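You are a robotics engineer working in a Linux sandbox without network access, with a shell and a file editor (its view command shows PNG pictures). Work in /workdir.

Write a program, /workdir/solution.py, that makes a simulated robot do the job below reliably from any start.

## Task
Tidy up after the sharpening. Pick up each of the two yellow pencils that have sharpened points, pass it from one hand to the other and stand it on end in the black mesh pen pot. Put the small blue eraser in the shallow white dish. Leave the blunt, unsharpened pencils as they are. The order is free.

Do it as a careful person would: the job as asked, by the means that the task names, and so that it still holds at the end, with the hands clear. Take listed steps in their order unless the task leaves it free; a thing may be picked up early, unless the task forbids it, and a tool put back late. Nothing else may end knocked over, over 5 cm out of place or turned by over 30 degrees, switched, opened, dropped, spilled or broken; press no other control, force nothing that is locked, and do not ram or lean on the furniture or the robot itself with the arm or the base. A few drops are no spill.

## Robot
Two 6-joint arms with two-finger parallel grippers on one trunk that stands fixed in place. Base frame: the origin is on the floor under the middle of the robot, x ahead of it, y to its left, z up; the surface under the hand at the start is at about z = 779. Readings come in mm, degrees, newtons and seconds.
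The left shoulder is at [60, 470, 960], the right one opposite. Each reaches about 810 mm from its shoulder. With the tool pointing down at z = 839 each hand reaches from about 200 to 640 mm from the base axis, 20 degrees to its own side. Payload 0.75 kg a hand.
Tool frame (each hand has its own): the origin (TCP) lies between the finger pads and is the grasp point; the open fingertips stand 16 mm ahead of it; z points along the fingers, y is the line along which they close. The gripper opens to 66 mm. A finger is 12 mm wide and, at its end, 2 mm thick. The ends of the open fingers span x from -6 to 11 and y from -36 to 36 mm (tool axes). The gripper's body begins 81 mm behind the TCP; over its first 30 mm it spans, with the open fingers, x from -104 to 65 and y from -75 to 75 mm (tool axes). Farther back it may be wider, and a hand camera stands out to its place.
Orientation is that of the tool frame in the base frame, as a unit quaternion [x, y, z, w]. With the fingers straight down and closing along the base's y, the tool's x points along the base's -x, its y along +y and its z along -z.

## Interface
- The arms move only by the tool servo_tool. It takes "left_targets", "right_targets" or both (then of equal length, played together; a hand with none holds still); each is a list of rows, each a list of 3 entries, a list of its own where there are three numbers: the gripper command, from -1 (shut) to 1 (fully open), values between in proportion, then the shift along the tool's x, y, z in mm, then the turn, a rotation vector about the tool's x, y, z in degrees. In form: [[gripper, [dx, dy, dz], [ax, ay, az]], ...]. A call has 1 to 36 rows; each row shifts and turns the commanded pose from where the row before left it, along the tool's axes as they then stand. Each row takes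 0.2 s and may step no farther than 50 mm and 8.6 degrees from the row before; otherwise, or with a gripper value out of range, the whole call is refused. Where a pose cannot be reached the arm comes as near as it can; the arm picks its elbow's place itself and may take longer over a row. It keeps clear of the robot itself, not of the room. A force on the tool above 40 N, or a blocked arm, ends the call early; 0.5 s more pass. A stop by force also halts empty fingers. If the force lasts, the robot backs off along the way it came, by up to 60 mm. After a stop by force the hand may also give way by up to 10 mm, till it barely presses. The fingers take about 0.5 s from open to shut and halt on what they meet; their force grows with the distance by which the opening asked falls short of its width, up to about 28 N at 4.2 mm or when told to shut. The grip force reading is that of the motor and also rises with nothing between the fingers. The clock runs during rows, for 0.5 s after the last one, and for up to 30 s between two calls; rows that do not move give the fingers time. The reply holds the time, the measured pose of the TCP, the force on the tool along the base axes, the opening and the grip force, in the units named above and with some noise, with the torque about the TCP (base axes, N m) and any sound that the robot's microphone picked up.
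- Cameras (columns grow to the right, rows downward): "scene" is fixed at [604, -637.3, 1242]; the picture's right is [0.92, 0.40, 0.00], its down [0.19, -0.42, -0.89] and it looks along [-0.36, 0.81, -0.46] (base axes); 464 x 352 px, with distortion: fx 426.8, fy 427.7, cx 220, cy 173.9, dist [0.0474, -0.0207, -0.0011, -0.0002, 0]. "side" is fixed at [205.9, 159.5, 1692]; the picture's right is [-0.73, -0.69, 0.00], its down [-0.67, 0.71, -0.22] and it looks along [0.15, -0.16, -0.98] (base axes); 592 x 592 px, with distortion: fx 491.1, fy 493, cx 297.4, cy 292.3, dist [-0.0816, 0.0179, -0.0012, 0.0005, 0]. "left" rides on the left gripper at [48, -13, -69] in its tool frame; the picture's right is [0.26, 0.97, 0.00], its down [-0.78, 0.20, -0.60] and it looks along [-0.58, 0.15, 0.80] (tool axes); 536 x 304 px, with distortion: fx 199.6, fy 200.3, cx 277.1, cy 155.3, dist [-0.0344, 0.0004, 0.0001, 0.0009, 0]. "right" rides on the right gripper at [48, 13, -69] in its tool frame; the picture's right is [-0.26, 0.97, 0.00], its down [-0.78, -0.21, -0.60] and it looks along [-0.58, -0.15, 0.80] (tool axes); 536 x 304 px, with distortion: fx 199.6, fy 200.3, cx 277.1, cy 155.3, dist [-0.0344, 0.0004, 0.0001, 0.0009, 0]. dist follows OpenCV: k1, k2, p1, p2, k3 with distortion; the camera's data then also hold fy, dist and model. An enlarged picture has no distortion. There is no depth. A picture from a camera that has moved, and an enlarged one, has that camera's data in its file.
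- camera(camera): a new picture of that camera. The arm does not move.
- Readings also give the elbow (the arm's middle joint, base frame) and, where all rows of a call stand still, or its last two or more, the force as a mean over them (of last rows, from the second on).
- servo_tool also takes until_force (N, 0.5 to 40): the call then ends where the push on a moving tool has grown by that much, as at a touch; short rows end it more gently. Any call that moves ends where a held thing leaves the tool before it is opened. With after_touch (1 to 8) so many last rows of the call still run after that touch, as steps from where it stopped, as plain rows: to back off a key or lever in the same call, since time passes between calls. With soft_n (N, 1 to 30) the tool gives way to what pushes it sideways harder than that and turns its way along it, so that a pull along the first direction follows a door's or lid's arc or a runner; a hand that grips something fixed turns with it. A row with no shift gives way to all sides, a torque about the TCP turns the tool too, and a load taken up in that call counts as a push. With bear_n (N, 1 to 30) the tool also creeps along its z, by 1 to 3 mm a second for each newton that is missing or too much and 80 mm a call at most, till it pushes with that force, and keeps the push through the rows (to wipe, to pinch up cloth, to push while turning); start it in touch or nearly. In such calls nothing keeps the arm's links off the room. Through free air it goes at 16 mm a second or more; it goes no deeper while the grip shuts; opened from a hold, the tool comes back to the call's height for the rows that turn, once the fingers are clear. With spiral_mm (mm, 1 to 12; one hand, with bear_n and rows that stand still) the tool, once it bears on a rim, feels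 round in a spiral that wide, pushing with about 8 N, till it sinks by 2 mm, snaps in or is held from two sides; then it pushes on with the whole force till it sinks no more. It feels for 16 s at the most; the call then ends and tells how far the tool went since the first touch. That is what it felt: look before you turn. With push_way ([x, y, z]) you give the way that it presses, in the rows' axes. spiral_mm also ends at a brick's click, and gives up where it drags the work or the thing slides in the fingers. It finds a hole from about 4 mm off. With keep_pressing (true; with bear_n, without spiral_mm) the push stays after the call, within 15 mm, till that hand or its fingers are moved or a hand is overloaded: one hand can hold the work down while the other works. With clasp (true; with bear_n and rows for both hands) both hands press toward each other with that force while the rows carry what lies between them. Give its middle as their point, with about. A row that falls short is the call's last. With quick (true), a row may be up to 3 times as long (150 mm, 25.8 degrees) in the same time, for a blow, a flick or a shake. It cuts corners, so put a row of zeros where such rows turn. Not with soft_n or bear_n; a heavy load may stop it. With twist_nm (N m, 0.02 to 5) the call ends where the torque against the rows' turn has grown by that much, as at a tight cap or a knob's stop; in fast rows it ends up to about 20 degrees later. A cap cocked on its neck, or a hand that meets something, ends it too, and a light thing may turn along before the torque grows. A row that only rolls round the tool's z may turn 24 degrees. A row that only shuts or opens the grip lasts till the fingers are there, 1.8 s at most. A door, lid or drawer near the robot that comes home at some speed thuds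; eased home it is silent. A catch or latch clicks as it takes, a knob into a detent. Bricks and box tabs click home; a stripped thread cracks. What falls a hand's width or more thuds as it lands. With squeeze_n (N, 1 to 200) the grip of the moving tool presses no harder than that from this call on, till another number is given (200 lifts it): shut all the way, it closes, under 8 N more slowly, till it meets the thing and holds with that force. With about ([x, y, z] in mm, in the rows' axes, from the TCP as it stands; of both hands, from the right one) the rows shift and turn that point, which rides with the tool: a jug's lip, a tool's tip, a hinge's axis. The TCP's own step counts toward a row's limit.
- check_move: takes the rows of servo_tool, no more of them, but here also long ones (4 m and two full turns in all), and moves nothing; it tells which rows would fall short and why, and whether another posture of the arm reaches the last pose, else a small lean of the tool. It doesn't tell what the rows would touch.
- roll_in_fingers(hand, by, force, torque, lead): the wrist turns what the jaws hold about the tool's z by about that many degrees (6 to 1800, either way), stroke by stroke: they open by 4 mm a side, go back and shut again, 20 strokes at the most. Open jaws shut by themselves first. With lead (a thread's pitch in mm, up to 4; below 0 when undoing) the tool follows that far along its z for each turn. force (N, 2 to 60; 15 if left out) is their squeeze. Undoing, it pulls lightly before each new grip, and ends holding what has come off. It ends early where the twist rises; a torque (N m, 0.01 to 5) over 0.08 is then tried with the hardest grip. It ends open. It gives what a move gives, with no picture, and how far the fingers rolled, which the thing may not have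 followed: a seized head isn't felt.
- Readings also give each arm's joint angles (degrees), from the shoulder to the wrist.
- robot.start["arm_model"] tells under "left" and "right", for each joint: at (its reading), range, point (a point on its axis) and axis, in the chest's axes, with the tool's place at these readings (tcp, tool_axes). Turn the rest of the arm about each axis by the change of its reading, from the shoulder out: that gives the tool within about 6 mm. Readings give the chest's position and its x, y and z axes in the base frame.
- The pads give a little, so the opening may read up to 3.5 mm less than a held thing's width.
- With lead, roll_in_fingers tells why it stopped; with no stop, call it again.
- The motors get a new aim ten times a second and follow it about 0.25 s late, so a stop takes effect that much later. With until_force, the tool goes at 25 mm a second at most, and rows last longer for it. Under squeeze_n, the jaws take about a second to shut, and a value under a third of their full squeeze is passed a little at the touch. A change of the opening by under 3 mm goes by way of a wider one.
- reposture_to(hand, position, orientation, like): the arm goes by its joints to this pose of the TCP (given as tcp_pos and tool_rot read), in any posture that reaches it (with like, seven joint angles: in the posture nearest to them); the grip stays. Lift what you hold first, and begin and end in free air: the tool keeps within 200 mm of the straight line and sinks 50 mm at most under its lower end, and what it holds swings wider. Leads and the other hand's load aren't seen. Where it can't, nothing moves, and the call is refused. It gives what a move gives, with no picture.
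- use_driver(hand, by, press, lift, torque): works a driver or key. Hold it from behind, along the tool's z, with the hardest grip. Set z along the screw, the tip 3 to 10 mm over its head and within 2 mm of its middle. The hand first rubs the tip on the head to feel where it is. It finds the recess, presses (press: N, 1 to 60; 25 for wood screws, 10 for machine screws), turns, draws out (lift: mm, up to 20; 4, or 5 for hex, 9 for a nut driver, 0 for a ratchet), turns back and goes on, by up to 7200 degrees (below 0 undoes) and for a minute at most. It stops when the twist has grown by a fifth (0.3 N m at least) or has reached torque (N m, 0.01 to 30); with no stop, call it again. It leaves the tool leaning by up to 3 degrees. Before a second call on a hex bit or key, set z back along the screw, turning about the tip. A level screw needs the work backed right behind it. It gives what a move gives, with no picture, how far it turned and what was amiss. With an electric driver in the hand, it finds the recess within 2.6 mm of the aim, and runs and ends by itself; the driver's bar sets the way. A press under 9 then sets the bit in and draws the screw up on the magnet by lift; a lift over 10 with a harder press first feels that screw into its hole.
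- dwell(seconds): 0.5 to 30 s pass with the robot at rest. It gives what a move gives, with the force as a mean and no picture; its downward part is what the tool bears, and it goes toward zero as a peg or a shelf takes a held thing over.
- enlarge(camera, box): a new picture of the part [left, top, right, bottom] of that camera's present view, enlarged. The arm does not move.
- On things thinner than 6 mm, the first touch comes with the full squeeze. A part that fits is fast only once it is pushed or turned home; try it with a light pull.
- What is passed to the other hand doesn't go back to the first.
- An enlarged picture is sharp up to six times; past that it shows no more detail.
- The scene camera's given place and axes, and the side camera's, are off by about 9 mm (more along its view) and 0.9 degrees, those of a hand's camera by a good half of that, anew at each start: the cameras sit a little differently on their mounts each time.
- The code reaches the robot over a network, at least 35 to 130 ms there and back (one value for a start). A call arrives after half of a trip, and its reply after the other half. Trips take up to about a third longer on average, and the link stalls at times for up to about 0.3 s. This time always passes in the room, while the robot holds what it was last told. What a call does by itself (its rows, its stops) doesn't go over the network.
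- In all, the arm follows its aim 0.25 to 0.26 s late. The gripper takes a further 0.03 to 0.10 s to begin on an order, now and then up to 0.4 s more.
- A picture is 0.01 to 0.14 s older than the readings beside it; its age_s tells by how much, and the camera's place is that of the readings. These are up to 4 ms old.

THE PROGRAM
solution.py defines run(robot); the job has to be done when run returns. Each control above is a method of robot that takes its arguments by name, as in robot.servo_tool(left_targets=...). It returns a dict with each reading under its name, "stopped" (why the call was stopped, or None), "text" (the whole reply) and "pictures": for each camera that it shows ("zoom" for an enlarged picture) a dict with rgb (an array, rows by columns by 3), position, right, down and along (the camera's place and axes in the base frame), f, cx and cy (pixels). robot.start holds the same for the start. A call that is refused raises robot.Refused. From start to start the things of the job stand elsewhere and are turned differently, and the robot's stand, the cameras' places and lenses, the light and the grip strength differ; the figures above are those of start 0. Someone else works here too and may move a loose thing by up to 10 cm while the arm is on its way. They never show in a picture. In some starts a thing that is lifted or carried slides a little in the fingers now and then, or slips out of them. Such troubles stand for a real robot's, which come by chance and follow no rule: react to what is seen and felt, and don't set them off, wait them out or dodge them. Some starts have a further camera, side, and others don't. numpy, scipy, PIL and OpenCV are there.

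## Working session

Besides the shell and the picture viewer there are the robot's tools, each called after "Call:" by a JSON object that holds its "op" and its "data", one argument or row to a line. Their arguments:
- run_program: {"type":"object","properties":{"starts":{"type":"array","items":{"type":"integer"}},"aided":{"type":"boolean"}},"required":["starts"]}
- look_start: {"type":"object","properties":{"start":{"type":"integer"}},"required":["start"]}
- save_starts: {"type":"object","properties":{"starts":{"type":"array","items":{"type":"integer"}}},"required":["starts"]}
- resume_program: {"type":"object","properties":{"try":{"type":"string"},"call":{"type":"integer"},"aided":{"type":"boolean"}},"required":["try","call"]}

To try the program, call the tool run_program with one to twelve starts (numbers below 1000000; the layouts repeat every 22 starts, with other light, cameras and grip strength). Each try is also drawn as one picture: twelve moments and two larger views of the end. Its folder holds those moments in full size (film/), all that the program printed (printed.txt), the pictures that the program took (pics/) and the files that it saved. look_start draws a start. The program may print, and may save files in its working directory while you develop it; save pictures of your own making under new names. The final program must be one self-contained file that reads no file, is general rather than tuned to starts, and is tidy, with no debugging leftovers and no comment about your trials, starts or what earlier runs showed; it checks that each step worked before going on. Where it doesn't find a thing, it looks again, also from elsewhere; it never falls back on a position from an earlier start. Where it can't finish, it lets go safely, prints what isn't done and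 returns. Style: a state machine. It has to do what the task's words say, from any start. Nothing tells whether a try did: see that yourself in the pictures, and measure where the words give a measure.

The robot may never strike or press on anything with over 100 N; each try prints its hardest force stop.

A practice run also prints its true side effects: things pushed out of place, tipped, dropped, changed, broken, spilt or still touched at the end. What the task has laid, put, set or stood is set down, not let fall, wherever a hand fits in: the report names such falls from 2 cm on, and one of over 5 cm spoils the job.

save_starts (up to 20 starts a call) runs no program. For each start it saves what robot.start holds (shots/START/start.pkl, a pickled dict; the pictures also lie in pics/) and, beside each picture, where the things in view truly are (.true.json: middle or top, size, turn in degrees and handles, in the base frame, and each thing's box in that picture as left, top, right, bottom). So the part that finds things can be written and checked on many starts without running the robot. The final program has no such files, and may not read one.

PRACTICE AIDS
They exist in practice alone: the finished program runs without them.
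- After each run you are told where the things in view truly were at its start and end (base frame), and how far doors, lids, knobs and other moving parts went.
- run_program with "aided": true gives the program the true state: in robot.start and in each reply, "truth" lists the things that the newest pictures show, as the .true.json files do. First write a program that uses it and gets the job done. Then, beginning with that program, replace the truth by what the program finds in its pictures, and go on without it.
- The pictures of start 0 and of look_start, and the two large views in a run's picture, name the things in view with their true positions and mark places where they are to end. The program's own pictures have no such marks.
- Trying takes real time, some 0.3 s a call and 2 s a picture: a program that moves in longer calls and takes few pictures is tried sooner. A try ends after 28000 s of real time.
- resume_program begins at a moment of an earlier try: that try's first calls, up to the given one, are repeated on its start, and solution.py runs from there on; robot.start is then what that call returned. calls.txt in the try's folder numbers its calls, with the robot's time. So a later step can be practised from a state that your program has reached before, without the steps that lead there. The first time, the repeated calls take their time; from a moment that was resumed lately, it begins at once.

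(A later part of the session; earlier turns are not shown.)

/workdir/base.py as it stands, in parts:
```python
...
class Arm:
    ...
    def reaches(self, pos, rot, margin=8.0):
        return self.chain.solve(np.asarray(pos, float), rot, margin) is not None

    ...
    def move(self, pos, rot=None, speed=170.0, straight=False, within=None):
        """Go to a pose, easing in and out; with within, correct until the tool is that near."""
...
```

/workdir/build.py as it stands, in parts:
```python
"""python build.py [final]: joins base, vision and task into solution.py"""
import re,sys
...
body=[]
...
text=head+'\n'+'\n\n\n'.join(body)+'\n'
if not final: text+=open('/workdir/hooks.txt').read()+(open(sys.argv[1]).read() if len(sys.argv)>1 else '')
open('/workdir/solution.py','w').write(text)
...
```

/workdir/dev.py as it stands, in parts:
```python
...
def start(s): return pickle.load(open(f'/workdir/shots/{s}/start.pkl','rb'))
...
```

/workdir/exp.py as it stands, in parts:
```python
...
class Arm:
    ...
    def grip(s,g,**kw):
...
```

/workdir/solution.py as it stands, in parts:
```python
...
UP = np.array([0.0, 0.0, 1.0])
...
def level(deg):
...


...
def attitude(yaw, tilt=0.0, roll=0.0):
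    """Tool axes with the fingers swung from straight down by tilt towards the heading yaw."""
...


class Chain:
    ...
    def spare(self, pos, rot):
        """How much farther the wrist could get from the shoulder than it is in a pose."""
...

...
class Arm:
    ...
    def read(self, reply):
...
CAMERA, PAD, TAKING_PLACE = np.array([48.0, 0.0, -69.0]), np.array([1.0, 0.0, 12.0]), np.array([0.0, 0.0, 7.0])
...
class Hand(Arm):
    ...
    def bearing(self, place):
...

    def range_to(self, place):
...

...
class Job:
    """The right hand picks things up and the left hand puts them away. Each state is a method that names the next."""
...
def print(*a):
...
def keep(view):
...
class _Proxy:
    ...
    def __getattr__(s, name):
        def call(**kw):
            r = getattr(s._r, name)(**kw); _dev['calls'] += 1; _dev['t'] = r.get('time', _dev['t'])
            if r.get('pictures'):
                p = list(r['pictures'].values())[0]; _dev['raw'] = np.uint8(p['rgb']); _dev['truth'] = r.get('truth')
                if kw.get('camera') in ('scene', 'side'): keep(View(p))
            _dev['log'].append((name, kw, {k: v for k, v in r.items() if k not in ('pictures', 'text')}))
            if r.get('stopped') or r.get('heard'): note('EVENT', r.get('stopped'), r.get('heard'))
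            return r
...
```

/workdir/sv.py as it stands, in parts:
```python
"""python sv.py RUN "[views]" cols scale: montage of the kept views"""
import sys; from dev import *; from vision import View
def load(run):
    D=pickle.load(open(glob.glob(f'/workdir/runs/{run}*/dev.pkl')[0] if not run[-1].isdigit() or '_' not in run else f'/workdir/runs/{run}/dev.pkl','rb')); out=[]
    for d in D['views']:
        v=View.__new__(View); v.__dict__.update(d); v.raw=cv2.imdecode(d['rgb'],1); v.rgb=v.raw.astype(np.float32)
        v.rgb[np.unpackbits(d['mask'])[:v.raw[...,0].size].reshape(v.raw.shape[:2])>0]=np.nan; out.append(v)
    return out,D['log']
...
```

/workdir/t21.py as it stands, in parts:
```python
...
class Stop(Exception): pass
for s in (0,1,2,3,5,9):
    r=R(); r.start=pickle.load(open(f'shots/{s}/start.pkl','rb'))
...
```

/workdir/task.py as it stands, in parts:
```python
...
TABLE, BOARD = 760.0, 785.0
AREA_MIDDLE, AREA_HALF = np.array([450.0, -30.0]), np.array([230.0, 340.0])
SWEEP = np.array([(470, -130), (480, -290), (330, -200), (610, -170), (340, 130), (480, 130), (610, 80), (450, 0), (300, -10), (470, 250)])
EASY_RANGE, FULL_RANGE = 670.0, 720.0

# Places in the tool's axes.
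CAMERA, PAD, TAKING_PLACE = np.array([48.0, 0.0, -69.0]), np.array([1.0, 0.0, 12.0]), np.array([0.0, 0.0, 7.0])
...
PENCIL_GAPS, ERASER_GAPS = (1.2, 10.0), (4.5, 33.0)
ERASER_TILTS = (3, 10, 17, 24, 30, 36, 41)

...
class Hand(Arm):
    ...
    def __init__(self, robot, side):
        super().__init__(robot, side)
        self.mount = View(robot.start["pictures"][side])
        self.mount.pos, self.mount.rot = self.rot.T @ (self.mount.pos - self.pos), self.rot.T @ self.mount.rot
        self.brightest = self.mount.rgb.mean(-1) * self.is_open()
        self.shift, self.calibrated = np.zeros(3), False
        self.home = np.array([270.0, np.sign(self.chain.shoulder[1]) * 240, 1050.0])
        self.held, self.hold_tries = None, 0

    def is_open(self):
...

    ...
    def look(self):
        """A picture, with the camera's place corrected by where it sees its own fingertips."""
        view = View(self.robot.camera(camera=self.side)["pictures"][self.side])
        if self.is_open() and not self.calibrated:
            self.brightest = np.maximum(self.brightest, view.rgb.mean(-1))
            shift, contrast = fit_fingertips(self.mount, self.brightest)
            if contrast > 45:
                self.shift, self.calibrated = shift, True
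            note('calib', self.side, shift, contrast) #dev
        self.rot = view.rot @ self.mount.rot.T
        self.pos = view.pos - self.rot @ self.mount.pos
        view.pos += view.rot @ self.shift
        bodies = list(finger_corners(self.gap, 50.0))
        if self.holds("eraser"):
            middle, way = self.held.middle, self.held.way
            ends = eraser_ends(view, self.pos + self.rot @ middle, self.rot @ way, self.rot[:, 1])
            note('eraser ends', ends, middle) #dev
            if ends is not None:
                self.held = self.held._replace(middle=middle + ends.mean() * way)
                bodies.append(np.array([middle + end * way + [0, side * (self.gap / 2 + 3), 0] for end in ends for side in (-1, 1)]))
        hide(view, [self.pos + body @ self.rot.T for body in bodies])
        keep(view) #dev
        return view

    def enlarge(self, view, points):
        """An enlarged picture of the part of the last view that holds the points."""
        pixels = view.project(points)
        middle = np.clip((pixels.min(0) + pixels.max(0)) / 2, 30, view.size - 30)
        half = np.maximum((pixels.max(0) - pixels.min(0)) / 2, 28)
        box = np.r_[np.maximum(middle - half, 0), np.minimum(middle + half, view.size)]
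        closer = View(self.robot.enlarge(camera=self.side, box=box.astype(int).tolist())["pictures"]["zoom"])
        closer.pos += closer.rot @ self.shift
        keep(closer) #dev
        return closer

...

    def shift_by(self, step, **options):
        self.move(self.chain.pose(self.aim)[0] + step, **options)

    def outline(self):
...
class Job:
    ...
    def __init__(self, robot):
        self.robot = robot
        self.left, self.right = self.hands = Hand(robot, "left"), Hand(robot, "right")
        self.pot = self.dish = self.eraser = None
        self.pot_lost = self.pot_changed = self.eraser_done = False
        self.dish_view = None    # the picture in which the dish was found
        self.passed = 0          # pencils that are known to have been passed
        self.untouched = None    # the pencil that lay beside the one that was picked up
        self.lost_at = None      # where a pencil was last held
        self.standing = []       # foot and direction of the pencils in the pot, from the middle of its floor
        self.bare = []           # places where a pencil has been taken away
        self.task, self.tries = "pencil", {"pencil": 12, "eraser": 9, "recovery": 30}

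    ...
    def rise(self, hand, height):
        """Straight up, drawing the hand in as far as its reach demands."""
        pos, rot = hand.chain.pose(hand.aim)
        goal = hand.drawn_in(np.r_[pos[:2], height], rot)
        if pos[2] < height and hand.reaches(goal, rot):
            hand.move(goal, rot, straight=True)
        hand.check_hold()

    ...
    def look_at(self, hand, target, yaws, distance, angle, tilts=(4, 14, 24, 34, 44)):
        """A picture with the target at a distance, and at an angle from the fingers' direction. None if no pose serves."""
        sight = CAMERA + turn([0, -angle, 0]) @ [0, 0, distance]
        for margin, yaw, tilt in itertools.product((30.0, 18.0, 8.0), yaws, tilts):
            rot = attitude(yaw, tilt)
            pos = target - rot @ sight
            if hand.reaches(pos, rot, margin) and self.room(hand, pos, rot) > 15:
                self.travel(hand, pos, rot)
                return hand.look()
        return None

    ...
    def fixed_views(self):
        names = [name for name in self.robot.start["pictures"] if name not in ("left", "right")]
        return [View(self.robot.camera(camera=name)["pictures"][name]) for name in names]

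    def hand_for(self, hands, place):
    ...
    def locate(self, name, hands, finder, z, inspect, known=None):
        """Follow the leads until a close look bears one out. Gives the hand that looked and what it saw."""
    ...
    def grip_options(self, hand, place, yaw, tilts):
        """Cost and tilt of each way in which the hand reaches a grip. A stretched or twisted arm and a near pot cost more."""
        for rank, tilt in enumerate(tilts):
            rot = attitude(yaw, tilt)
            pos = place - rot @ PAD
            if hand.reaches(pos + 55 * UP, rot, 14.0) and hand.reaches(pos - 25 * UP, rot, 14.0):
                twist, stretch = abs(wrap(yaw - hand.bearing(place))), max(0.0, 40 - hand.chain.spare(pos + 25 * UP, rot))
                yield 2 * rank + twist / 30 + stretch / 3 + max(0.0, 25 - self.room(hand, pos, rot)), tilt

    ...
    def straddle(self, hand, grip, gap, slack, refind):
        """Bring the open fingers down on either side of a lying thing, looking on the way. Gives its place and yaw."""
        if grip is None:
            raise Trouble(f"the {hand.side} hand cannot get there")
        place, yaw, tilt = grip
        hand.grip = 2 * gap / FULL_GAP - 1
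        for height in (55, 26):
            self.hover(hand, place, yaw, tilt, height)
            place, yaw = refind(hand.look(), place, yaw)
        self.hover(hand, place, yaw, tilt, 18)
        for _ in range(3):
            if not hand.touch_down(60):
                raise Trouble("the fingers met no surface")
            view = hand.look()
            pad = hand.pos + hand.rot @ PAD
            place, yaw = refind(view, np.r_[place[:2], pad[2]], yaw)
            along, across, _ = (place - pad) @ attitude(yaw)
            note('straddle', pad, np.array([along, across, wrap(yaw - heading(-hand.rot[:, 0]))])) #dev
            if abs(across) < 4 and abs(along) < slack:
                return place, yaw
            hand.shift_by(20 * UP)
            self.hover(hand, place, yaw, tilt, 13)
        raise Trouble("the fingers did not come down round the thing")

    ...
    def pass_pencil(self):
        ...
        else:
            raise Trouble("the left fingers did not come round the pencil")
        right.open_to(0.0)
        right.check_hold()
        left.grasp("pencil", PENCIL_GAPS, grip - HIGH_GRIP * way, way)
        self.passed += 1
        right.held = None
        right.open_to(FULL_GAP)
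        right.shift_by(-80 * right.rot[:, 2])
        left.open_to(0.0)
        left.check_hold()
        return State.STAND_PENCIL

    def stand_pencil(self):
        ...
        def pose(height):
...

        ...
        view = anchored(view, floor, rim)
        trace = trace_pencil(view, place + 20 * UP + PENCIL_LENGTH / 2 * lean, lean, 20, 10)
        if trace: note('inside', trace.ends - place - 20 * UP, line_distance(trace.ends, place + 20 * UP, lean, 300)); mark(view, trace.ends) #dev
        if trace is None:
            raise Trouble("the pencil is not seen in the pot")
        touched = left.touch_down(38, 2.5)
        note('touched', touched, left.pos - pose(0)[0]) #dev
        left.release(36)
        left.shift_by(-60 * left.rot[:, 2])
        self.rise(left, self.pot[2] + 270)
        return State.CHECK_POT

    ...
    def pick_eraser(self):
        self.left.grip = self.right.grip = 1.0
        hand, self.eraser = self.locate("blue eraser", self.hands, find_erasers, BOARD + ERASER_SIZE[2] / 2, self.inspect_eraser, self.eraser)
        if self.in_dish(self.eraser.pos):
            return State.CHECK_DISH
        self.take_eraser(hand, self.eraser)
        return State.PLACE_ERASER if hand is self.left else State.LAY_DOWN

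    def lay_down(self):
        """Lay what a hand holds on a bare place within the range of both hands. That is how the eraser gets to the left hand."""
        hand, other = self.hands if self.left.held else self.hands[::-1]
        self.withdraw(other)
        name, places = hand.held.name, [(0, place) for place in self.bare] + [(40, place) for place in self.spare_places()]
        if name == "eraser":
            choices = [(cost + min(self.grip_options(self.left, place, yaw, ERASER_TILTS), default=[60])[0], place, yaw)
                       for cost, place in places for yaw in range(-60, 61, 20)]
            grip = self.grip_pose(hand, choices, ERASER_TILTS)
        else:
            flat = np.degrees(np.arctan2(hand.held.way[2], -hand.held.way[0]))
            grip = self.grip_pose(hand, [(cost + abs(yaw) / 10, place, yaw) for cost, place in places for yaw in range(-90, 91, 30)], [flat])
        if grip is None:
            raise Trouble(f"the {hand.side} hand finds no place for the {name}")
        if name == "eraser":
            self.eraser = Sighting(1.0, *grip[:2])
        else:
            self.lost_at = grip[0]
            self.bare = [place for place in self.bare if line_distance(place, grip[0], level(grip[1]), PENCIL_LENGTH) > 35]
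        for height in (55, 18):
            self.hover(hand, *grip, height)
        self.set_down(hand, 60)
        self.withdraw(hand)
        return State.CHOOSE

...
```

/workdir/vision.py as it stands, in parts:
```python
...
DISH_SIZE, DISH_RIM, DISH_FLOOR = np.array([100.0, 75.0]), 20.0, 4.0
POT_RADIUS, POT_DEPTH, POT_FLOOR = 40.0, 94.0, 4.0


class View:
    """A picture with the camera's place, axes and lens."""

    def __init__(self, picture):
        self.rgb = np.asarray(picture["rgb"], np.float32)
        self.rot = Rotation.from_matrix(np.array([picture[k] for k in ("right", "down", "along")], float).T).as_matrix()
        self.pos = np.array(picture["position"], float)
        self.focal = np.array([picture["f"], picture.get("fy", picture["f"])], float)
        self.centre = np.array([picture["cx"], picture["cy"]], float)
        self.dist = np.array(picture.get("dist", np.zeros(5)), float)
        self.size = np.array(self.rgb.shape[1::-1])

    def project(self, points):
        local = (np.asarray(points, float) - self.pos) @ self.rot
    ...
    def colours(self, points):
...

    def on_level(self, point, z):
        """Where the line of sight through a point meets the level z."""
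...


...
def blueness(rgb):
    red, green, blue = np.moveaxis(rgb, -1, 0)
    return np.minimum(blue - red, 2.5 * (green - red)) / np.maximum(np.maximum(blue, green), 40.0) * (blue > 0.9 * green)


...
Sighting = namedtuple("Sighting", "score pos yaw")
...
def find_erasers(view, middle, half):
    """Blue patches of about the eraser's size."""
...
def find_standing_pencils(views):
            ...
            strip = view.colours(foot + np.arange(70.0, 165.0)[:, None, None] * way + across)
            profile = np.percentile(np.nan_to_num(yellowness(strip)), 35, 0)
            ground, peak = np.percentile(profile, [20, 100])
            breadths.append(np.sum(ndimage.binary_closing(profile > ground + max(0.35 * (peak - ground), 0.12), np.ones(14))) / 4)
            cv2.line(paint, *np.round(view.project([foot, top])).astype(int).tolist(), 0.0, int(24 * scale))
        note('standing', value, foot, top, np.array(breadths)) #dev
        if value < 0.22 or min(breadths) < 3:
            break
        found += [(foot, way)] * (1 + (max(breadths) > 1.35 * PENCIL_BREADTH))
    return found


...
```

View /workdir/v/a.png

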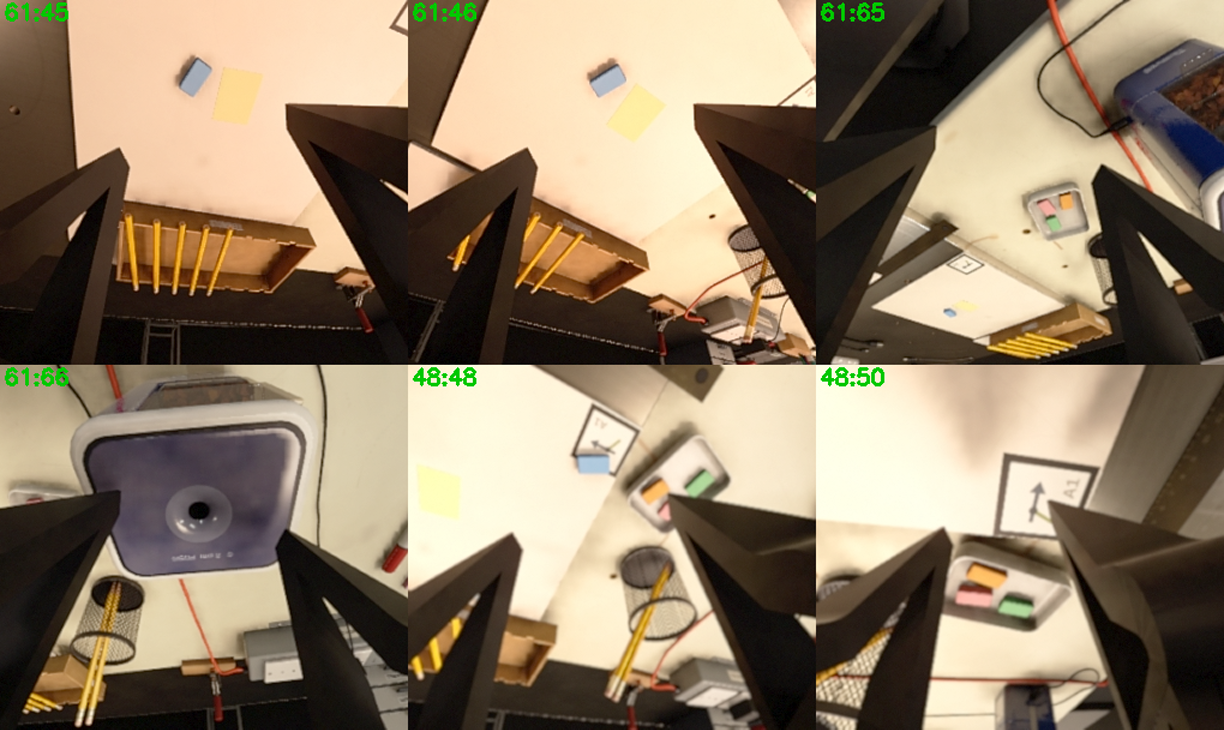

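```bash
cd /workdir; cat > t26.py <<'E'
import sys,glob,pickle,numpy as np
from sv import load
np.set_printoptions(precision=2,suppress=True,linewidth=200)
def ground(rgb):
    p=rgb[::3,::3].reshape(-1,3).astype(float); p=p[p.max(1)<252]
    m=p.mean(1); p=p[m>0.75*np.percentile(m,97)]
    return np.median(p/p[:,1:2],0)[[0,2]]
for run in sorted(f for a in sys.argv[1:] for f in glob.glob(f'runs/{a}*')):
    V,log=load(run[5:]); cams=[('zoom' if n=='enlarge' else '')+kw['camera'] for n,kw,r in log if n in('camera','enlarge')]
    out=run[5:]
    for c in ('scene','side','left','right','zoomright'):
        g=np.array([ground(v.raw) for v,k in zip(V,cams) if k==c])
        if len(g): out+=f' |{c[:2]} {np.median(g,0)} ±{np.std(g,0)}'
    print(out)
E
python t26.py 015 016
```

```text
015_start22 |sc [1.14 0.83] ±[0. 0.] |si [1.13 0.79] ±[0. 0.] |le [1.11 0.79] ±[0.01 0.05] |ri [1.13 0.79] ±[0.01 0.01] |zo [1.03 0.88] ±[0.   0.01]
015_start23 |sc [1.08 0.8 ] ±[0. 0.] |si [1.09 0.81] ±[0. 0.] |le [1.08 0.84] ±[0.02 0.04] |ri [1.09 0.83] ±[0.01 0.01] |zo [1.06 0.86] ±[0.   0.01]
015_start31 |sc [1.12 0.8 ] ±[0. 0.] |si [1.15 0.76] ±[0. 0.] |le [1.12 0.76] ±[0.03 0.08] |ri [1.15 0.8 ] ±[0.02 0.01] |zo [1.04 0.87] ±[0.02 0.03]
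015_start32 |sc [1.06 0.88] ±[0. 0.] |si [1.07 0.87] ±[0. 0.] |le [1.06 0.86] ±[0.06 0.1 ] |ri [1.06 0.85] ±[0.01 0.01] |zo [1.04 0.83] ±[0.01 0.01]
015_start33 |sc [1.11 0.8 ] ±[0. 0.] |si [1.12 0.78] ±[0. 0.] |le [1.1  0.77] ±[0.03 0.06] |ri [1.19 0.76] ±[0.02 0.01] |zo [1.11 0.82] ±[0.   0.01]
015_start34 |sc [1.08 0.87] ±[0. 0.] |si [1.09 0.81] ±[0.   0.01] |le [1.05 0.85] ±[0.04 0.07] |ri [1.1  0.86] ±[0.01 0.01] |zo [1.08 0.85] ±[0.02 0.03]
015_start36 |sc [1.09 0.8 ] ±[0. 0.] |si [1.14 0.77] ±[0. 0.] |le [1.1 0.8] ±[0.06 0.09] |ri [1.2  0.77] ±[0.02 0.01] |zo [1.18 0.76] ±[0.   0.03]
015_start38 |sc [1.1  0.85] ±[0. 0.] |si [1.09 0.84] ±[0. 0.] |le [1.04 0.86] ±[0.03 0.05] |ri [1.07 0.86] ±[0.01 0.01] |zo [1.01 0.94] ±[0.   0.01]
015_start40 |sc [1.1  0.84] ±[0. 0.] |si [1.1  0.82] ±[0. 0.] |le [1.13 0.82] ±[0.05 0.08] |ri [1.15 0.8 ] ±[0.01 0.01] |zo [1.13 0.8 ] ±[0.01 0.02]
015_start41 |sc [1.11 0.81] ±[0. 0.] |si [1.08 0.79] ±[0. 0.] |le [1.09 0.8 ] ±[0.07 0.13] |ri [1.1 0.8] ±[0.01 0.01] |zo [1.01 0.91] ±[0.01 0.01]
015_start42 |sc [1.07 0.88] ±[0. 0.] |si [1.03 0.87] ±[0. 0.] |le [1.02 0.86] ±[0.03 0.09] |ri [1.05 0.89] ±[0.01 0.01] |zo [1.04 0.89] ±[0.   0.01]
015_start43 |sc [1.15 0.78] ±[0. 0.] |si [1.17 0.77] ±[0. 0.] |le [1.1  0.85] ±[0.04 0.09] |ri [1.16 0.81] ±[0.02 0.01] |zo [1.13 0.81] ±[0.   0.01]
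016_start46 |sc [1.05 0.85] ±[0. 0.] |si [1.1  0.84] ±[0. 0.] |le [1.01 0.91] ±[0.06 0.12] |ri [1.17 0.82] ±[0.02 0.02] |zo [1.14 0.82] ±[0.01 0.01]
016_start47 |sc [1.16 0.86] ±[0. 0.] |si [1.15 0.81] ±[0. 0.] |le [1.13 0.79] ±[0.03 0.05] |ri [1.13 0.81] ±[0.02 0.01] |zo [1.03 0.88] ±[0.03 0.03]
016_start48 |sc [1.1  0.85] ±[0. 0.] |si [1.04 0.86] ±[0. 0.] |le [1.11 0.85] ±[0.02 0.06] |ri [1.14 0.8 ] ±[0.03 0.01] |zo [1.13 0.8 ] ±[0.   0.02]
016_start49 |sc [1.07 0.88] ±[0. 0.] |si [1.06 0.87] ±[0. 0.] |le [1.08 0.86] ±[0.06 0.09] |ri [1.08 0.86] ±[0.01 0.01] |zo [1.05 0.87] ±[0.01 0.01]
016_start50 |sc [1.1  0.93] ±[0. 0.] |si [1.06 0.81] ±[0. 0.] |le [1.08 0.86] ±[0.02 0.09] |ri [1.12 0.86] ±[0.02 0.01] |zo [1.09 0.85] ±[0.01 0.02]
016_start51 |sc [1.14 0.8 ] ±[0. 0.] |si [1.07 0.85] ±[0. 0.] |le [1.1  0.82] ±[0.02 0.07] |ri [1.14 0.82] ±[0.01 0.01] |zo [1.03 0.9 ] ±[0.   0.01]
016_start52 |sc [1.1  0.85] ±[0. 0.] |si [1.09 0.77] ±[0. 0.] |le [1.08 0.83] ±[0.02 0.06] |ri [1.07 0.84] ±[0.01 0.01] |zo [1.05 0.83] ±[0.03 0.05]
016_start57 |sc [1.08 0.87] ±[0. 0.] |si [1.11 0.85] ±[0. 0.] |le [1.14 0.9 ] ±[0.03 0.04] |ri [1.1  0.87] ±[0.02 0.01] |zo [1.02 0.93] ±[0.02 0.03]
016_start59 |sc [1.03 0.94] ±[0. 0.] |si [1.06 0.89] ±[0. 0.] |le [1.1  0.83] ±[0.05 0.09] |ri [1.08 0.9 ] ±[0.01 0.01] |zo [1.04 0.93] ±[0.03 0.05]
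016_start61 |sc [1.09 0.84] ±[0. 0.] |si [1.12 0.8 ] ±[0. 0.] |le [1.11 0.77] ±[0.01 0.04] |ri [1.29 0.76] ±[0.02 0.02] |zo [1.25 0.76] ±[0. 0.]
016_start62 |sc [1.11 0.81] ±[0. 0.] |si [1.09 0.84] ±[0. 0.] |le [1.11 0.81] ±[0.01 0.04] |ri [1.09 0.84] ±[0.01 0.01] |zo [1.06 0.85] ±[0.02 0.03]
016_start64 |sc [1.1  0.83] ±[0. 0.] |si [1.08 0.84] ±[0. 0.] |le [1.07 0.83] ±[0.04 0.11] |ri [1.06 0.87] ±[0.01 0.01] |zo [0.99 0.96] ±[0.01 0.03]
```

```bash
cd /workdir; ls runs/016_start61/pics | head -5; cat > t27.py <<'E'
import sys,glob,pickle,numpy as np,cv2
from sv import load
np.set_printoptions(precision=2,suppress=True,linewidth=200)
def ground(rgb):
    p=rgb[::3,::3].reshape(-1,3).astype(float); p=p[p.max(1)<252]
    m=p.mean(1); p=p[m>0.75*np.percentile(m,97)]
    return np.median(p/p[:,1:2],0)[[0,2]]
D={c:[] for c in('left','right')}
for run in sorted(f for a in sys.argv[1:] for f in glob.glob(f'runs/{a}*')):
    V,log=load(run[5:]); cams=[('zoom' if n=='enlarge' else '')+kw['camera'] for n,kw,r in log if n in('camera','enlarge')]
    for c in D:
        g=np.array([ground(v.raw) for v,k in zip(V,cams) if k==c and v.rot[2,2]<-0.5])
        f=glob.glob(run+f'/pics/000_{c}.png')
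        if f: D[c].append(np.r_[ground(cv2.imread(f[0])[...,::-1]),np.median(g,0)])
for c in D:
    d=np.array(D[c]); print(c,len(d),d.mean(0),d.std(0),(d[:,:2]-d[:,2:]).std(0),np.abs(d[:,:2]-d[:,2:]).max(0))
for c in ('left','right','scene','side'):
    g=np.array([ground(p[c]['rgb']) for s in range(40) for p in [pickle.load(open(f'shots/{s}/start.pkl','rb'))['pictures']] if c in p]); print(c,len(g),g.mean(0),g.min(0),g.max(0))
E
python t27.py 015 016
```

```text
000_left.json
000_left.png
000_right.json
000_right.png
000_scene.json
left 24 [1.08 0.82 1.08 0.82] [0.03 0.03 0.03 0.03] [0.01 0.02] [0.03 0.05]
right 24 [1.12 0.84 1.13 0.83] [0.05 0.03 0.06 0.04] [0.01 0.01] [0.04 0.03]
left 40 [1.1  0.81] [1.04 0.77] [1.17 0.87]
right 40 [1.1  0.84] [0.89 0.78] [1.21 0.93]
scene 40 [1.11 0.83] [0.93 0.76] [1.19 0.9 ]
side 40 [1.1  0.82] [1.03 0.76] [1.16 0.87]
```

```bash
cd /workdir; python - <<'E'
def rep(a,b):
    global t
    assert t.count(a)==1,(t.count(a),a); t=t.replace(a,b)
t=open('vision.py').read()
rep('''class View:
    """A picture with the camera's place, axes and lens."""

    def __init__(self, picture):
        self.rgb = np.asarray(picture["rgb"], np.float32)
''','''def white_balance(picture):
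    """Gains on a camera's colours that turn the pale bench in its picture to cream."""
    pixels = np.asarray(picture["rgb"], float).reshape(-1, 3)
    pixels = pixels[pixels.max(1) < 252]
    pale = pixels[pixels.mean(1) > 0.75 * np.percentile(pixels.mean(1), 97)]
    return np.clip(CREAM / np.median(pale / pale[:, 1:2], 0), 0.8, 1.25).astype(np.float32)


class View:
    """A picture with the camera's place, axes and lens. Its colours are balanced, except where it is overexposed."""

    def __init__(self, picture, gains):
        rgb = np.asarray(picture["rgb"], np.float32)
        self.rgb = rgb * (1 + (gains - 1) * np.clip((255 - rgb[..., 1:2]) / 25, 0, 1))
''')
rep("POT_RADIUS, POT_DEPTH, POT_FLOOR = 40.0, 94.0, 4.0\n","POT_RADIUS, POT_DEPTH, POT_FLOOR = 40.0, 94.0, 4.0\nCREAM = np.array([1.1, 1.0, 0.83])\n")
open('vision.py','w').write(t)
t=open('task.py').read()
rep('''        self.mount = View(robot.start["pictures"][side])
''','''        self.gains = white_balance(robot.start["pictures"][side])
        self.mount = View(robot.start["pictures"][side], self.gains)
''')
rep('["pictures"][self.side])\n        if self.is_open()','["pictures"][self.side], self.gains)\n        if self.is_open()')
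rep('["pictures"]["zoom"])','["pictures"]["zoom"], self.gains)')
rep('''        names = [name for name in self.robot.start["pictures"] if name not in ("left", "right")]
        return [View(self.robot.camera(camera=name)["pictures"][name]) for name in names]
''','''        return [View(self.robot.camera(camera=name)["pictures"][name], white_balance(first))
                for name, first in self.robot.start["pictures"].items() if name not in ("left", "right")]
''')
open('task.py','w').write(t)
t=open('hooks.txt').read()
rep("keep(View(p))","keep(View(p, np.ones(3)))")
open('hooks.txt','w').write(t)
t=open('sv.py').read()
rep("    for d in D['views']:\n","    cams=[kw['camera'] for n,kw,r in D['log'] if n in('camera','enlarge')]\n    G={c:white_balance(dict(rgb=cv2.imread(glob.glob(f'/workdir/runs/{run}/pics/000_{c}.png')[0])[...,::-1])) if WB else np.ones(3,np.float32) for c in set(cams)}\n    for d,c in zip(D['views'],cams):\n")
rep("v.rgb=v.raw.astype(np.float32)\n","v.rgb=v.raw.astype(np.float32); v.cam=c; v.rgb=v.rgb*(1+(G[c]-1)*np.clip((255-v.rgb[...,1:2])/25,0,1))\n")
rep("from vision import View\n","from vision import View,white_balance\nimport os; WB=not os.environ.get('NOWB')\n")
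open('sv.py','w').write(t)
E
python build.py
cat > t28.py <<'E'
import sys,glob,re,json,numpy as np
from sv import load
import solution as S; from solution import *
S.note=lambda *a:None
T=[];F=[]
for run in sorted(f for a in sys.argv[1:] for f in glob.glob(f'runs/{a}*')):
    V,_=load(run[5:])
    for k,v in enumerate(V):
        if v.cam in('scene','side'):
            if k>3: continue
            found=find_erasers(v,np.r_[AREA_MIDDLE,789.],AREA_HALF)
        else:
            if v.size[0]!=536 or v.rot[2,2]>-0.55: continue
            g=v.on_level(v.pos+v.rot@[0,-0.22,1],789.); d=np.linalg.norm(g-v.pos)
            if d>450: continue
            found=find_erasers(v,g,(150,150) if d>200 else (45,45))
        for seen in found:
            a=np.arange(0,360,15); ring=seen.pos+np.array([26*level(x) for x in a])
            c=np.nanmean(v.colours(seen.pos+np.array([3*level(x) for x in a])),0); r=v.colours(ring)
            row=(round(seen.score,2),c.round().tolist(),round(float(np.nanmedian(r.mean(1))/c.mean()),2),round(float(np.isnan(r[:,0]).mean()),2),run[5:],k,v.cam,seen.pos[:2].round().tolist())
            (F if seen.pos[1]>235 or seen.pos[0]>640 or seen.pos[0]<220 else T).append(row)
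print(len(T),len(F))
for f in sorted(F)[::-1][:22]: sys.stdout.write(str(f)+'\n')
print('true, lowest')
for f in sorted(T)[:14]: sys.stdout.write(str(f)+'\n')
print(np.percentile([t[0] for t in T],[5,10,25,50,95]),np.percentile([t[2] for t in T if t[0]>0.6],[0,1,5,50]),np.percentile([t[1][2] for t in T if t[0]>0.6],[0,1,5,50]))
E
time python t28.py 015 016 2>/dev/null
```

```text
1500 lines
431 10
(1.3, [5.0, 8.0, 27.0], 4.03, 0.17, '015_start36', 0, 'scene', [327.0, 318.0])
(1.25, [6.0, 8.0, 27.0], 3.98, 0.17, '015_start36', 3, 'scene', [327.0, 318.0])
(1.11, [10.0, 17.0, 45.0], 2.6, 0.0, '016_start64', 0, 'scene', [239.0, 245.0])
(1.11, [9.0, 16.0, 44.0], 2.68, 0.0, '016_start64', 3, 'scene', [238.0, 245.0])
(0.86, [17.0, 22.0, 48.0], 1.87, 0.0, '015_start36', 3, 'scene', [212.0, 269.0])
(0.86, [17.0, 22.0, 48.0], 1.86, 0.0, '015_start36', 0, 'scene', [212.0, 269.0])
(0.76, [4.0, 9.0, 34.0], 2.13, 0.0, '016_start51', 0, 'scene', [212.0, 162.0])
(0.73, [11.0, 16.0, 44.0], 2.22, 0.0, '016_start46', 0, 'scene', [325.0, 326.0])
(0.72, [10.0, 16.0, 44.0], 2.14, 0.0, '016_start46', 3, 'scene', [325.0, 325.0])
(0.68, [4.0, 8.0, 33.0], 2.21, 0.0, '016_start51', 3, 'scene', [213.0, 162.0])
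true, lowest
(0.56, [139.0, 159.0, 178.0], 1.37, 0.0, '016_start61', 0, 'scene', [538.0, -175.0])
(0.56, [139.0, 159.0, 179.0], 1.38, 0.0, '016_start61', 3, 'scene', [538.0, -175.0])
(0.62, [123.0, 150.0, 167.0], 1.46, 0.0, '016_start59', 3, 'scene', [572.0, -257.0])
(0.62, [148.0, 175.0, 188.0], 1.28, 0.42, '015_start34', 36, 'right', [531.0, -176.0])
(0.64, [117.0, 143.0, 159.0], 1.52, 0.0, '016_start59', 0, 'scene', [571.0, -257.0])
(0.64, [130.0, 160.0, 175.0], 1.28, 0.0, '015_start34', 58, 'right', [530.0, -189.0])
(0.64, [141.0, 176.0, 189.0], 1.44, 0.0, '016_start50', 0, 'scene', [475.0, -299.0])
(0.66, [152.0, 183.0, 206.0], 1.25, 0.0, '015_start34', 62, 'left', [409.0, -27.0])
(0.66, [173.0, 210.0, 235.0], 0.89, 0.0, '015_start38', 59, 'left', [397.0, 132.0])
(0.67, [108.0, 127.0, 145.0], 1.61, 0.0, '016_start46', 3, 'scene', [506.0, -242.0])
(0.68, [131.0, 162.0, 179.0], 1.32, 0.0, '015_start34', 59, 'right', [529.0, -194.0])
(0.68, [159.0, 193.0, 218.0], 0.87, 0.0, '015_start34', 70, 'left', [307.0, 155.0])
(0.7, [107.0, 126.0, 146.0], 1.6, 0.0, '016_start46', 0, 'scene', [506.0, -242.0])
(0.7, [118.0, 145.0, 164.0], 1.37, 0.0, '016_start52', 0, 'scene', [428.0, -197.0])
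[0.72 0.73 0.77 0.84 1.12] [0.66 0.85 0.95 1.36] [ 48.    66.28  87.   167.  ]
real	0m48.948s
user	0m37.247s
sys	0m8.770s
```

```bash
cd /workdir; cat >> t28.py <<'E'
print('G/B true',np.percentile([t[1][1]/t[1][2] for t in T],[0,1,5,50]))
for f in sorted(T,key=lambda t:t[1][1]/t[1][2])[:8]: sys.stdout.write(str(f)+'\n')
E
python t28.py 015 016 2>/dev/null | tail -9; python - <<'E'
import pickle,numpy as np,solution as S
from solution import *
class R: pass
r=R(); r.start=pickle.load(open('shots/4/start.pkl','rb')); J=Job(r); c=J.left.chain; print(c.upper,c.fore,c.hand,c.limits.T)
for p in ((397,-30),(447,-30),(465,-25),(397,-80),(447,-80),(460,-80),(450,-104),(424,-160)):
    place=np.r_[p,790.]; b=J.left.bearing(place)
    print(p,round(J.left.range_to(place)),[round(c.spare(place-attitude(b,t)@PAD+25*UP,attitude(b,t))) for t in (3,10,17,24,30,36)],round(J.right.range_to(place)),[round(J.right.chain.spare(place-attitude(y,t)@PAD+25*UP,attitude(y,t))) for y in (-60,-40,-20,0) for t in (3,17)])
E
```

```text
G/B true [0.44 0.76 0.79 0.85]
(0.84, [15.0, 21.0, 48.0], 1.96, 0.0, '016_start61', 3, 'scene', [264.0, 223.0])
(0.89, [16.0, 22.0, 48.0], 1.84, 0.0, '016_start61', 0, 'scene', [264.0, 223.0])
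(1.31, [58.0, 82.0, 108.0], 2.73, 0.29, '015_start40', 68, 'left', [397.0, -30.0])
(1.23, [35.0, 51.0, 67.0], 2.19, 0.29, '015_start31', 51, 'left', [409.0, -35.0])
(1.23, [28.0, 42.0, 55.0], 3.12, 0.25, '016_start49', 58, 'left', [404.0, -36.0])
(1.25, [36.0, 55.0, 72.0], 2.36, 0.25, '015_start33', 54, 'left', [404.0, -41.0])
(1.33, [41.0, 59.0, 77.0], 2.04, 0.17, '015_start33', 53, 'left', [403.0, -40.0])
(1.05, [66.0, 87.0, 113.0], 1.91, 0.0, '015_start31', 50, 'left', [408.0, -36.0])
305.86026221135694 300.01674953242195 199.71887742524495 [[-175. -104.    2. -175. -105. -175.]
 [ 175.   70.  178.  175.  126.  175.]]
(397, -30) 603 [10, 35, 61, 86, 107, 126] 554 [44, 22, 47, 42, 50, 63, 54, 83]
(447, -30) 632 [-20, 6, 32, 57, 77, 97] 586 [13, -5, 16, 15, 20, 36, 23, 55]
(465, -25) 639 [-27, -1, 25, 50, 70, 89] 602 [-3, -20, 1, 1, 4, 22, 7, 40]
(397, -80) 645 [-32, -6, 19, 44, 65, 84] 516 [83, 64, 86, 84, 89, 105, 92, 124]
(447, -80) 672 [-60, -34, -8, 17, 37, 57] 549 [50, 34, 53, 55, 56, 76, 59, 94]
(460, -80) 680 [-67, -41, -16, 9, 30, 49] 559 [41, 26, 44, 47, 47, 68, 50, 86]
(450, -104) 694 [-81, -55, -30, -5, 16, 35] 535 [64, 51, 68, 72, 71, 92, 74, 110]
(424, -160) 727 [-114, -89, -63, -38, -18, 2] 478 [121, 110, 125, 130, 128, 151, 131, 168]
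```

```bash
cd /workdir; python - <<'E'
def rep(a,b):
    global t
    assert t.count(a)==1,(t.count(a),a); t=t.replace(a,b)
t=open('vision.py').read()
rep("* (blue > 0.9 * green)\n","* (blue > 0.9 * green) * (green > 0.6 * blue)\n")
open('vision.py','w').write(t)
t=open('task.py').read()
rep("ERASER_TILTS = (3, 10, 17, 24, 30, 36, 41)","ERASER_TILTS = (3, 10, 17, 24, 30, 36)")
rep("EASY_RANGE, FULL_RANGE = 670.0, 720.0\n","EASY_RANGE, FULL_RANGE = 670.0, 720.0\nTALL_FROM_Y, OVER_TALL = 200.0, TABLE + 205    # the sharpener stands on the left, so looks there are taken from higher up\n")
rep('''            pos = target - rot @ sight
''','''            pos = target - rot @ sight
            pos[2] = max(pos[2], OVER_TALL * (pos[1] > TALL_FROM_Y))
''')
rep('''    def shift_by(self, step, **options):
        self.move(self.chain.pose(self.aim)[0] + step, **options)
''','''    def back_off(self, far):
        """Draw the fingers back along their own direction, by far or by as much as the arm allows."""
        pos, rot = self.chain.pose(self.aim)
        goals = [goal for back in np.arange(far, 0, -10) if self.reaches(goal := pos - back * rot[:, 2], rot, 3.0)]
        if goals:
            self.move(goals[0], straight=True)
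''')
rep("            hand.shift_by(20 * UP)\n","            self.rise(hand, hand.pos[2] + 20)\n")
rep("right.shift_by(-80 * right.rot[:, 2])","right.back_off(80)")
rep("left.shift_by(-60 * left.rot[:, 2])","left.back_off(60)")
rep('''                pos, rot = hand.chain.pose(hand.aim)
                if hand.reaches(pos - 55 * rot[:, 2], rot):
                    hand.move(pos - 55 * rot[:, 2], straight=True)
''','''                hand.back_off(55)
''')
rep('''        hand, self.eraser = self.locate("blue eraser", self.hands, find_erasers,''','''        hands, self.relayed = [self.left] if self.relayed else self.hands, False
        hand, self.eraser = self.locate("blue eraser", hands, find_erasers,''')
rep("self.pot_lost = self.pot_changed = self.eraser_done = False\n","self.pot_lost = self.pot_changed = self.eraser_done = False\n        self.relayed = False     # the eraser has just been laid down for the left hand\n")
rep("            self.eraser = Sighting(1.0, *grip[:2])\n","            self.eraser, self.relayed = Sighting(1.0, *grip[:2]), True\n")
rep("choices = [(cost + min(self.grip_options(self.left, place, yaw, ERASER_TILTS), default=[60])[0], place, yaw)","choices = [(cost + 1.5 * min(self.grip_options(self.left, place, yaw, ERASER_TILTS), default=[60])[0], place, yaw)")
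open('task.py','w').write(t)
E
python --version; python build.py; sed -i 's/J.bare=\[np.array(p\[.centre.\])+/J.bare=[np.array(p["centre"])+[float(sys.argv[1]),3,0]+/; s/^import pickle/import sys,pickle/; s/for s in (0,1,2,3,5,9)/for s in (0,1,3,4)/' t21.py; for d in -10 0 15; do python t21.py $d | grep "right eraser"; done
```

```text
Python 3.13.15
1506 lines
0 right eraser [387. -27. 789.] -40 3 spare 51 other 10 42 t 0.3
1 right eraser [437. -27. 789.] -40 3 spare 20 other 17 38 t 0.3
3 right eraser [387. -77. 789.] -60 3 spare 87 other 24 52 t 0.3
4 right eraser [437. -77. 789.] -40 3 spare 58 other 30 41 t 0.2
0 right eraser [397. -27. 789.] -60 3 spare 41 other 10 38 t 0.3
1 right eraser [447. -27. 789.] -20 24 spare 41 other 24 44 t 0.3
3 right eraser [397. -77. 789.] -60 3 spare 81 other 24 46 t 0.2
4 right eraser [447. -77. 789.] -60 3 spare 48 other 30 39 t 0.2
0 right eraser [412. -27. 789.] -20 3 spare 39 other 17 43 t 0.4
1 right eraser [462. -27. 789.] -20 24 spare 32 other 24 36 t 0.5
3 right eraser [412. -77. 789.] -60 3 spare 71 other 24 38 t 0.2
4 right eraser [462. -77. 789.] -40 3 spare 41 other 36 46 t 0.3
```

```bash
cd /workdir; head -20 t19.py; echo ----; head -24 t17.py; echo ---; head -20 t14.py
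```

```text
import sys,warnings,builtins; warnings.simplefilter('ignore')
from sv import *; import vision; from vision import *
np.set_printoptions(precision=0,suppress=True,linewidth=200)
ims=[]; show=sys.argv[1]=='show'
for run in sys.argv[1+show:]:
    V,_=load(run); ks=[k for k,v in enumerate(V) if hasattr(v,'anchor')]
    for a,b in zip(ks[::2],ks[1::2]):
        got=[]; vision.note=lambda *x: got.append(x[1:])
        W=[anchored(V[k],*V[k].anchor[:2]) for k in(a,b)]; F=find_standing_pencils(W)
        print(run,a,'passed',V[a].anchor[2],len(F),[(round(g[0],2),g[3].round(1).tolist()) for g in got])
        for w in W:
            im=bgr(w.raw)
            for g,c in zip(got,[(255,0,255),(0,160,0),(255,0,0)]): draw(im,w,np.linspace(g[1],g[2],12),c,2)
            ims.append(cv2.resize(im[:,90:450],None,fx=.75,fy=.75,interpolation=cv2.INTER_AREA))
if show: cv2.imwrite('v/a.png',mont(ims,6))
----
import sys,re,warnings,time; warnings.simplefilter('ignore')
from sv import *; from vision import *; import vision
np.set_printoptions(precision=1,suppress=True,linewidth=200)
ims=[]
for run in sys.argv[1:]:
    V,log=load(run); model=None; cur=None
    for l in open(f'runs/{run}/notes.txt'):
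        l=l.replace('np.float32','')
        m=re.match(r'\[c\d+ v(\d+).*inspect dish left .*pos=\(\[([^\]]*)\]\), yaw=\(?([-\d.]*)\)?\) True',l)
        if m:
            seen=Sighting(0,np.array(m[2].split(','),float),float(m[3]))
            if int(m[1])<10: model=(V[int(m[1])],seen)
            cur=seen._replace(pos=np.r_[model[1].pos[:2],783],yaw=model[1].yaw)
        m=re.match(r'\[c(\d+) v(\d+) \d+s\] dish ',l)
        if m:
            v=V[int(m[2])]; v.rgb=v.rgb.copy()
            t=time.time(); new=refind_dish(v,cur,30,*model); 
            print(run,m[2],round(new.score,2),new.pos-cur.pos,new.pos,round(new.yaw-cur.yaw,1),'old',l[m.end():].strip(),f'{time.time()-t:.1f}s')
            im=bgr(255*(v.raw/255.)**0.7); im[np.isnan(v.rgb[...,0])]//=2; draw(im,v,outl(DISH_OUTLINE,new),(255,0,255),2); ims.append(im[:200,110:450]); cur=new._replace(pos=np.r_[new.pos[:2],783])
cv2.imwrite('v/a.png',mont(ims,5))
---
import sys,warnings; warnings.simplefilter('ignore')
from sv import *; import vision; from vision import *
np.set_printoptions(precision=1,suppress=True,linewidth=200)
for run in sys.argv[1:]:
    V,_=load(run)
    for k,v in enumerate(V):
        if hasattr(v,'trace'):
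            top,way,res,pos,rot=v.trace
            r=range_pencil(v,top,way)
            f=lambda p: None if p is None else rot.T@(p-12.5*way-pos)
            print(run,k,'guess',f(top),'old',f(res),'new',f(r))
```

```bash
cd /workdir; python - <<'E'
t=open('task.py').read()
a='''max(0.0, 40 - hand.chain.spare(pos + 25 * UP, rot))
                yield 2 * rank + twist / 30 + stretch / 3 +'''
b='''max(0.0, 45 - hand.chain.spare(pos + 25 * UP, rot))
                yield 2 * rank + twist / 30 + stretch ** 2 / 40 +'''
assert a in t; open('task.py','w').write(t.replace(a,b))
E
python build.py; for d in -10 15; do python t21.py $d | grep "right eraser"; done
R=$(cd runs; ls -d 015_* 016_*)
python t19.py $R > o1.txt; awk '{print ($4==$5)?"ok":"BAD "$0}' o1.txt | sort | uniq -c
python - <<'E'
import re,numpy as np
a=[];b=[]
for l in open('/workdir/o1.txt'):
    g=eval(l[l.index('['):].replace('np.float64',''))
    (a if l.split()[3]=='1' else b).append(g)
print('single: best',min(x[0][0] for x in a),'max breadth',max(max(x[0][1]) for x in a),'second',max(x[1][0] for x in a))
print('double',sorted((round(max(max(x[0][1])/10.53, x[1][0]/0.22*(min(x[1][1])>=3)),2)) for x in b))
E
python t14.py $R > o2.txt; python - <<'E'
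import re,numpy as np
d=[];n=0
for l in open('/workdir/o2.txt'):
    m=re.findall(r'\[([^\]]*)\]',l)
    if len(m)<3: n+=1; print(l); continue
    d.append(np.array(m[2].split(),float)-np.array(m[1].split(),float))
d=np.array(d); print(len(d),n,np.percentile(d[:,2],[0,2,50,98,100]))
E
```

```text
1506 lines
0 right eraser [387. -27. 789.] -60 3 spare 47 other 10 43 t 0.3
1 right eraser [437. -27. 789.] -20 17 spare 40 other 24 50 t 0.3
3 right eraser [387. -77. 789.] -60 3 spare 87 other 24 52 t 0.2
4 right eraser [437. -77. 789.] -60 3 spare 54 other 30 45 t 0.2
0 right eraser [412. -27. 789.] -20 3 spare 39 other 17 43 t 0.4
1 right eraser [462. -27. 789.] -20 30 spare 38 other 30 53 t 0.5
3 right eraser [412. -77. 789.] -60 3 spare 71 other 24 38 t 0.3
4 right eraser [462. -77. 789.] -40 3 spare 41 other 36 46 t 0.2
      1 BAD 015_start41 39 passed 2 3 [(0.81, [10.2, 9.2]), (0.5, [11.2, 9.8])]
     48 ok
single: best 0.65 max breadth 8.2 second 0.08
double [1.06, 1.09, 1.12, 1.14, 1.16, 1.19, 1.23, 1.23, 1.23, 1.25, 1.28, 1.31, 1.33, 1.33, 1.35, 1.35, 1.35, 1.41, 1.44, 1.47, 1.47, 1.5, 1.52, 2.27, 2.64]
150 0 [-1.2  0.   0.   0.   0.7]
```

```bash
cd /workdir; sed -i 's/max(breadths) > 1.35 \* PENCIL_BREADTH/max(breadths) > 1.27 * PENCIL_BREADTH/' vision.py; python build.py
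cat > rep.py <<'E'
"""python rep.py RUNPREFIX: the prints, events and odd notes of each try"""
import sys,glob,re
for run in sorted(f for a in sys.argv[1:] for f in glob.glob(f'runs/{a}*')):
    for l in open(run+'/notes.txt'):
        if re.search('PRINT|EVENT|CRASH|catch up|no touch',l): print(run[5:],l.strip()[:170])
E
```

```text
1506 lines
```

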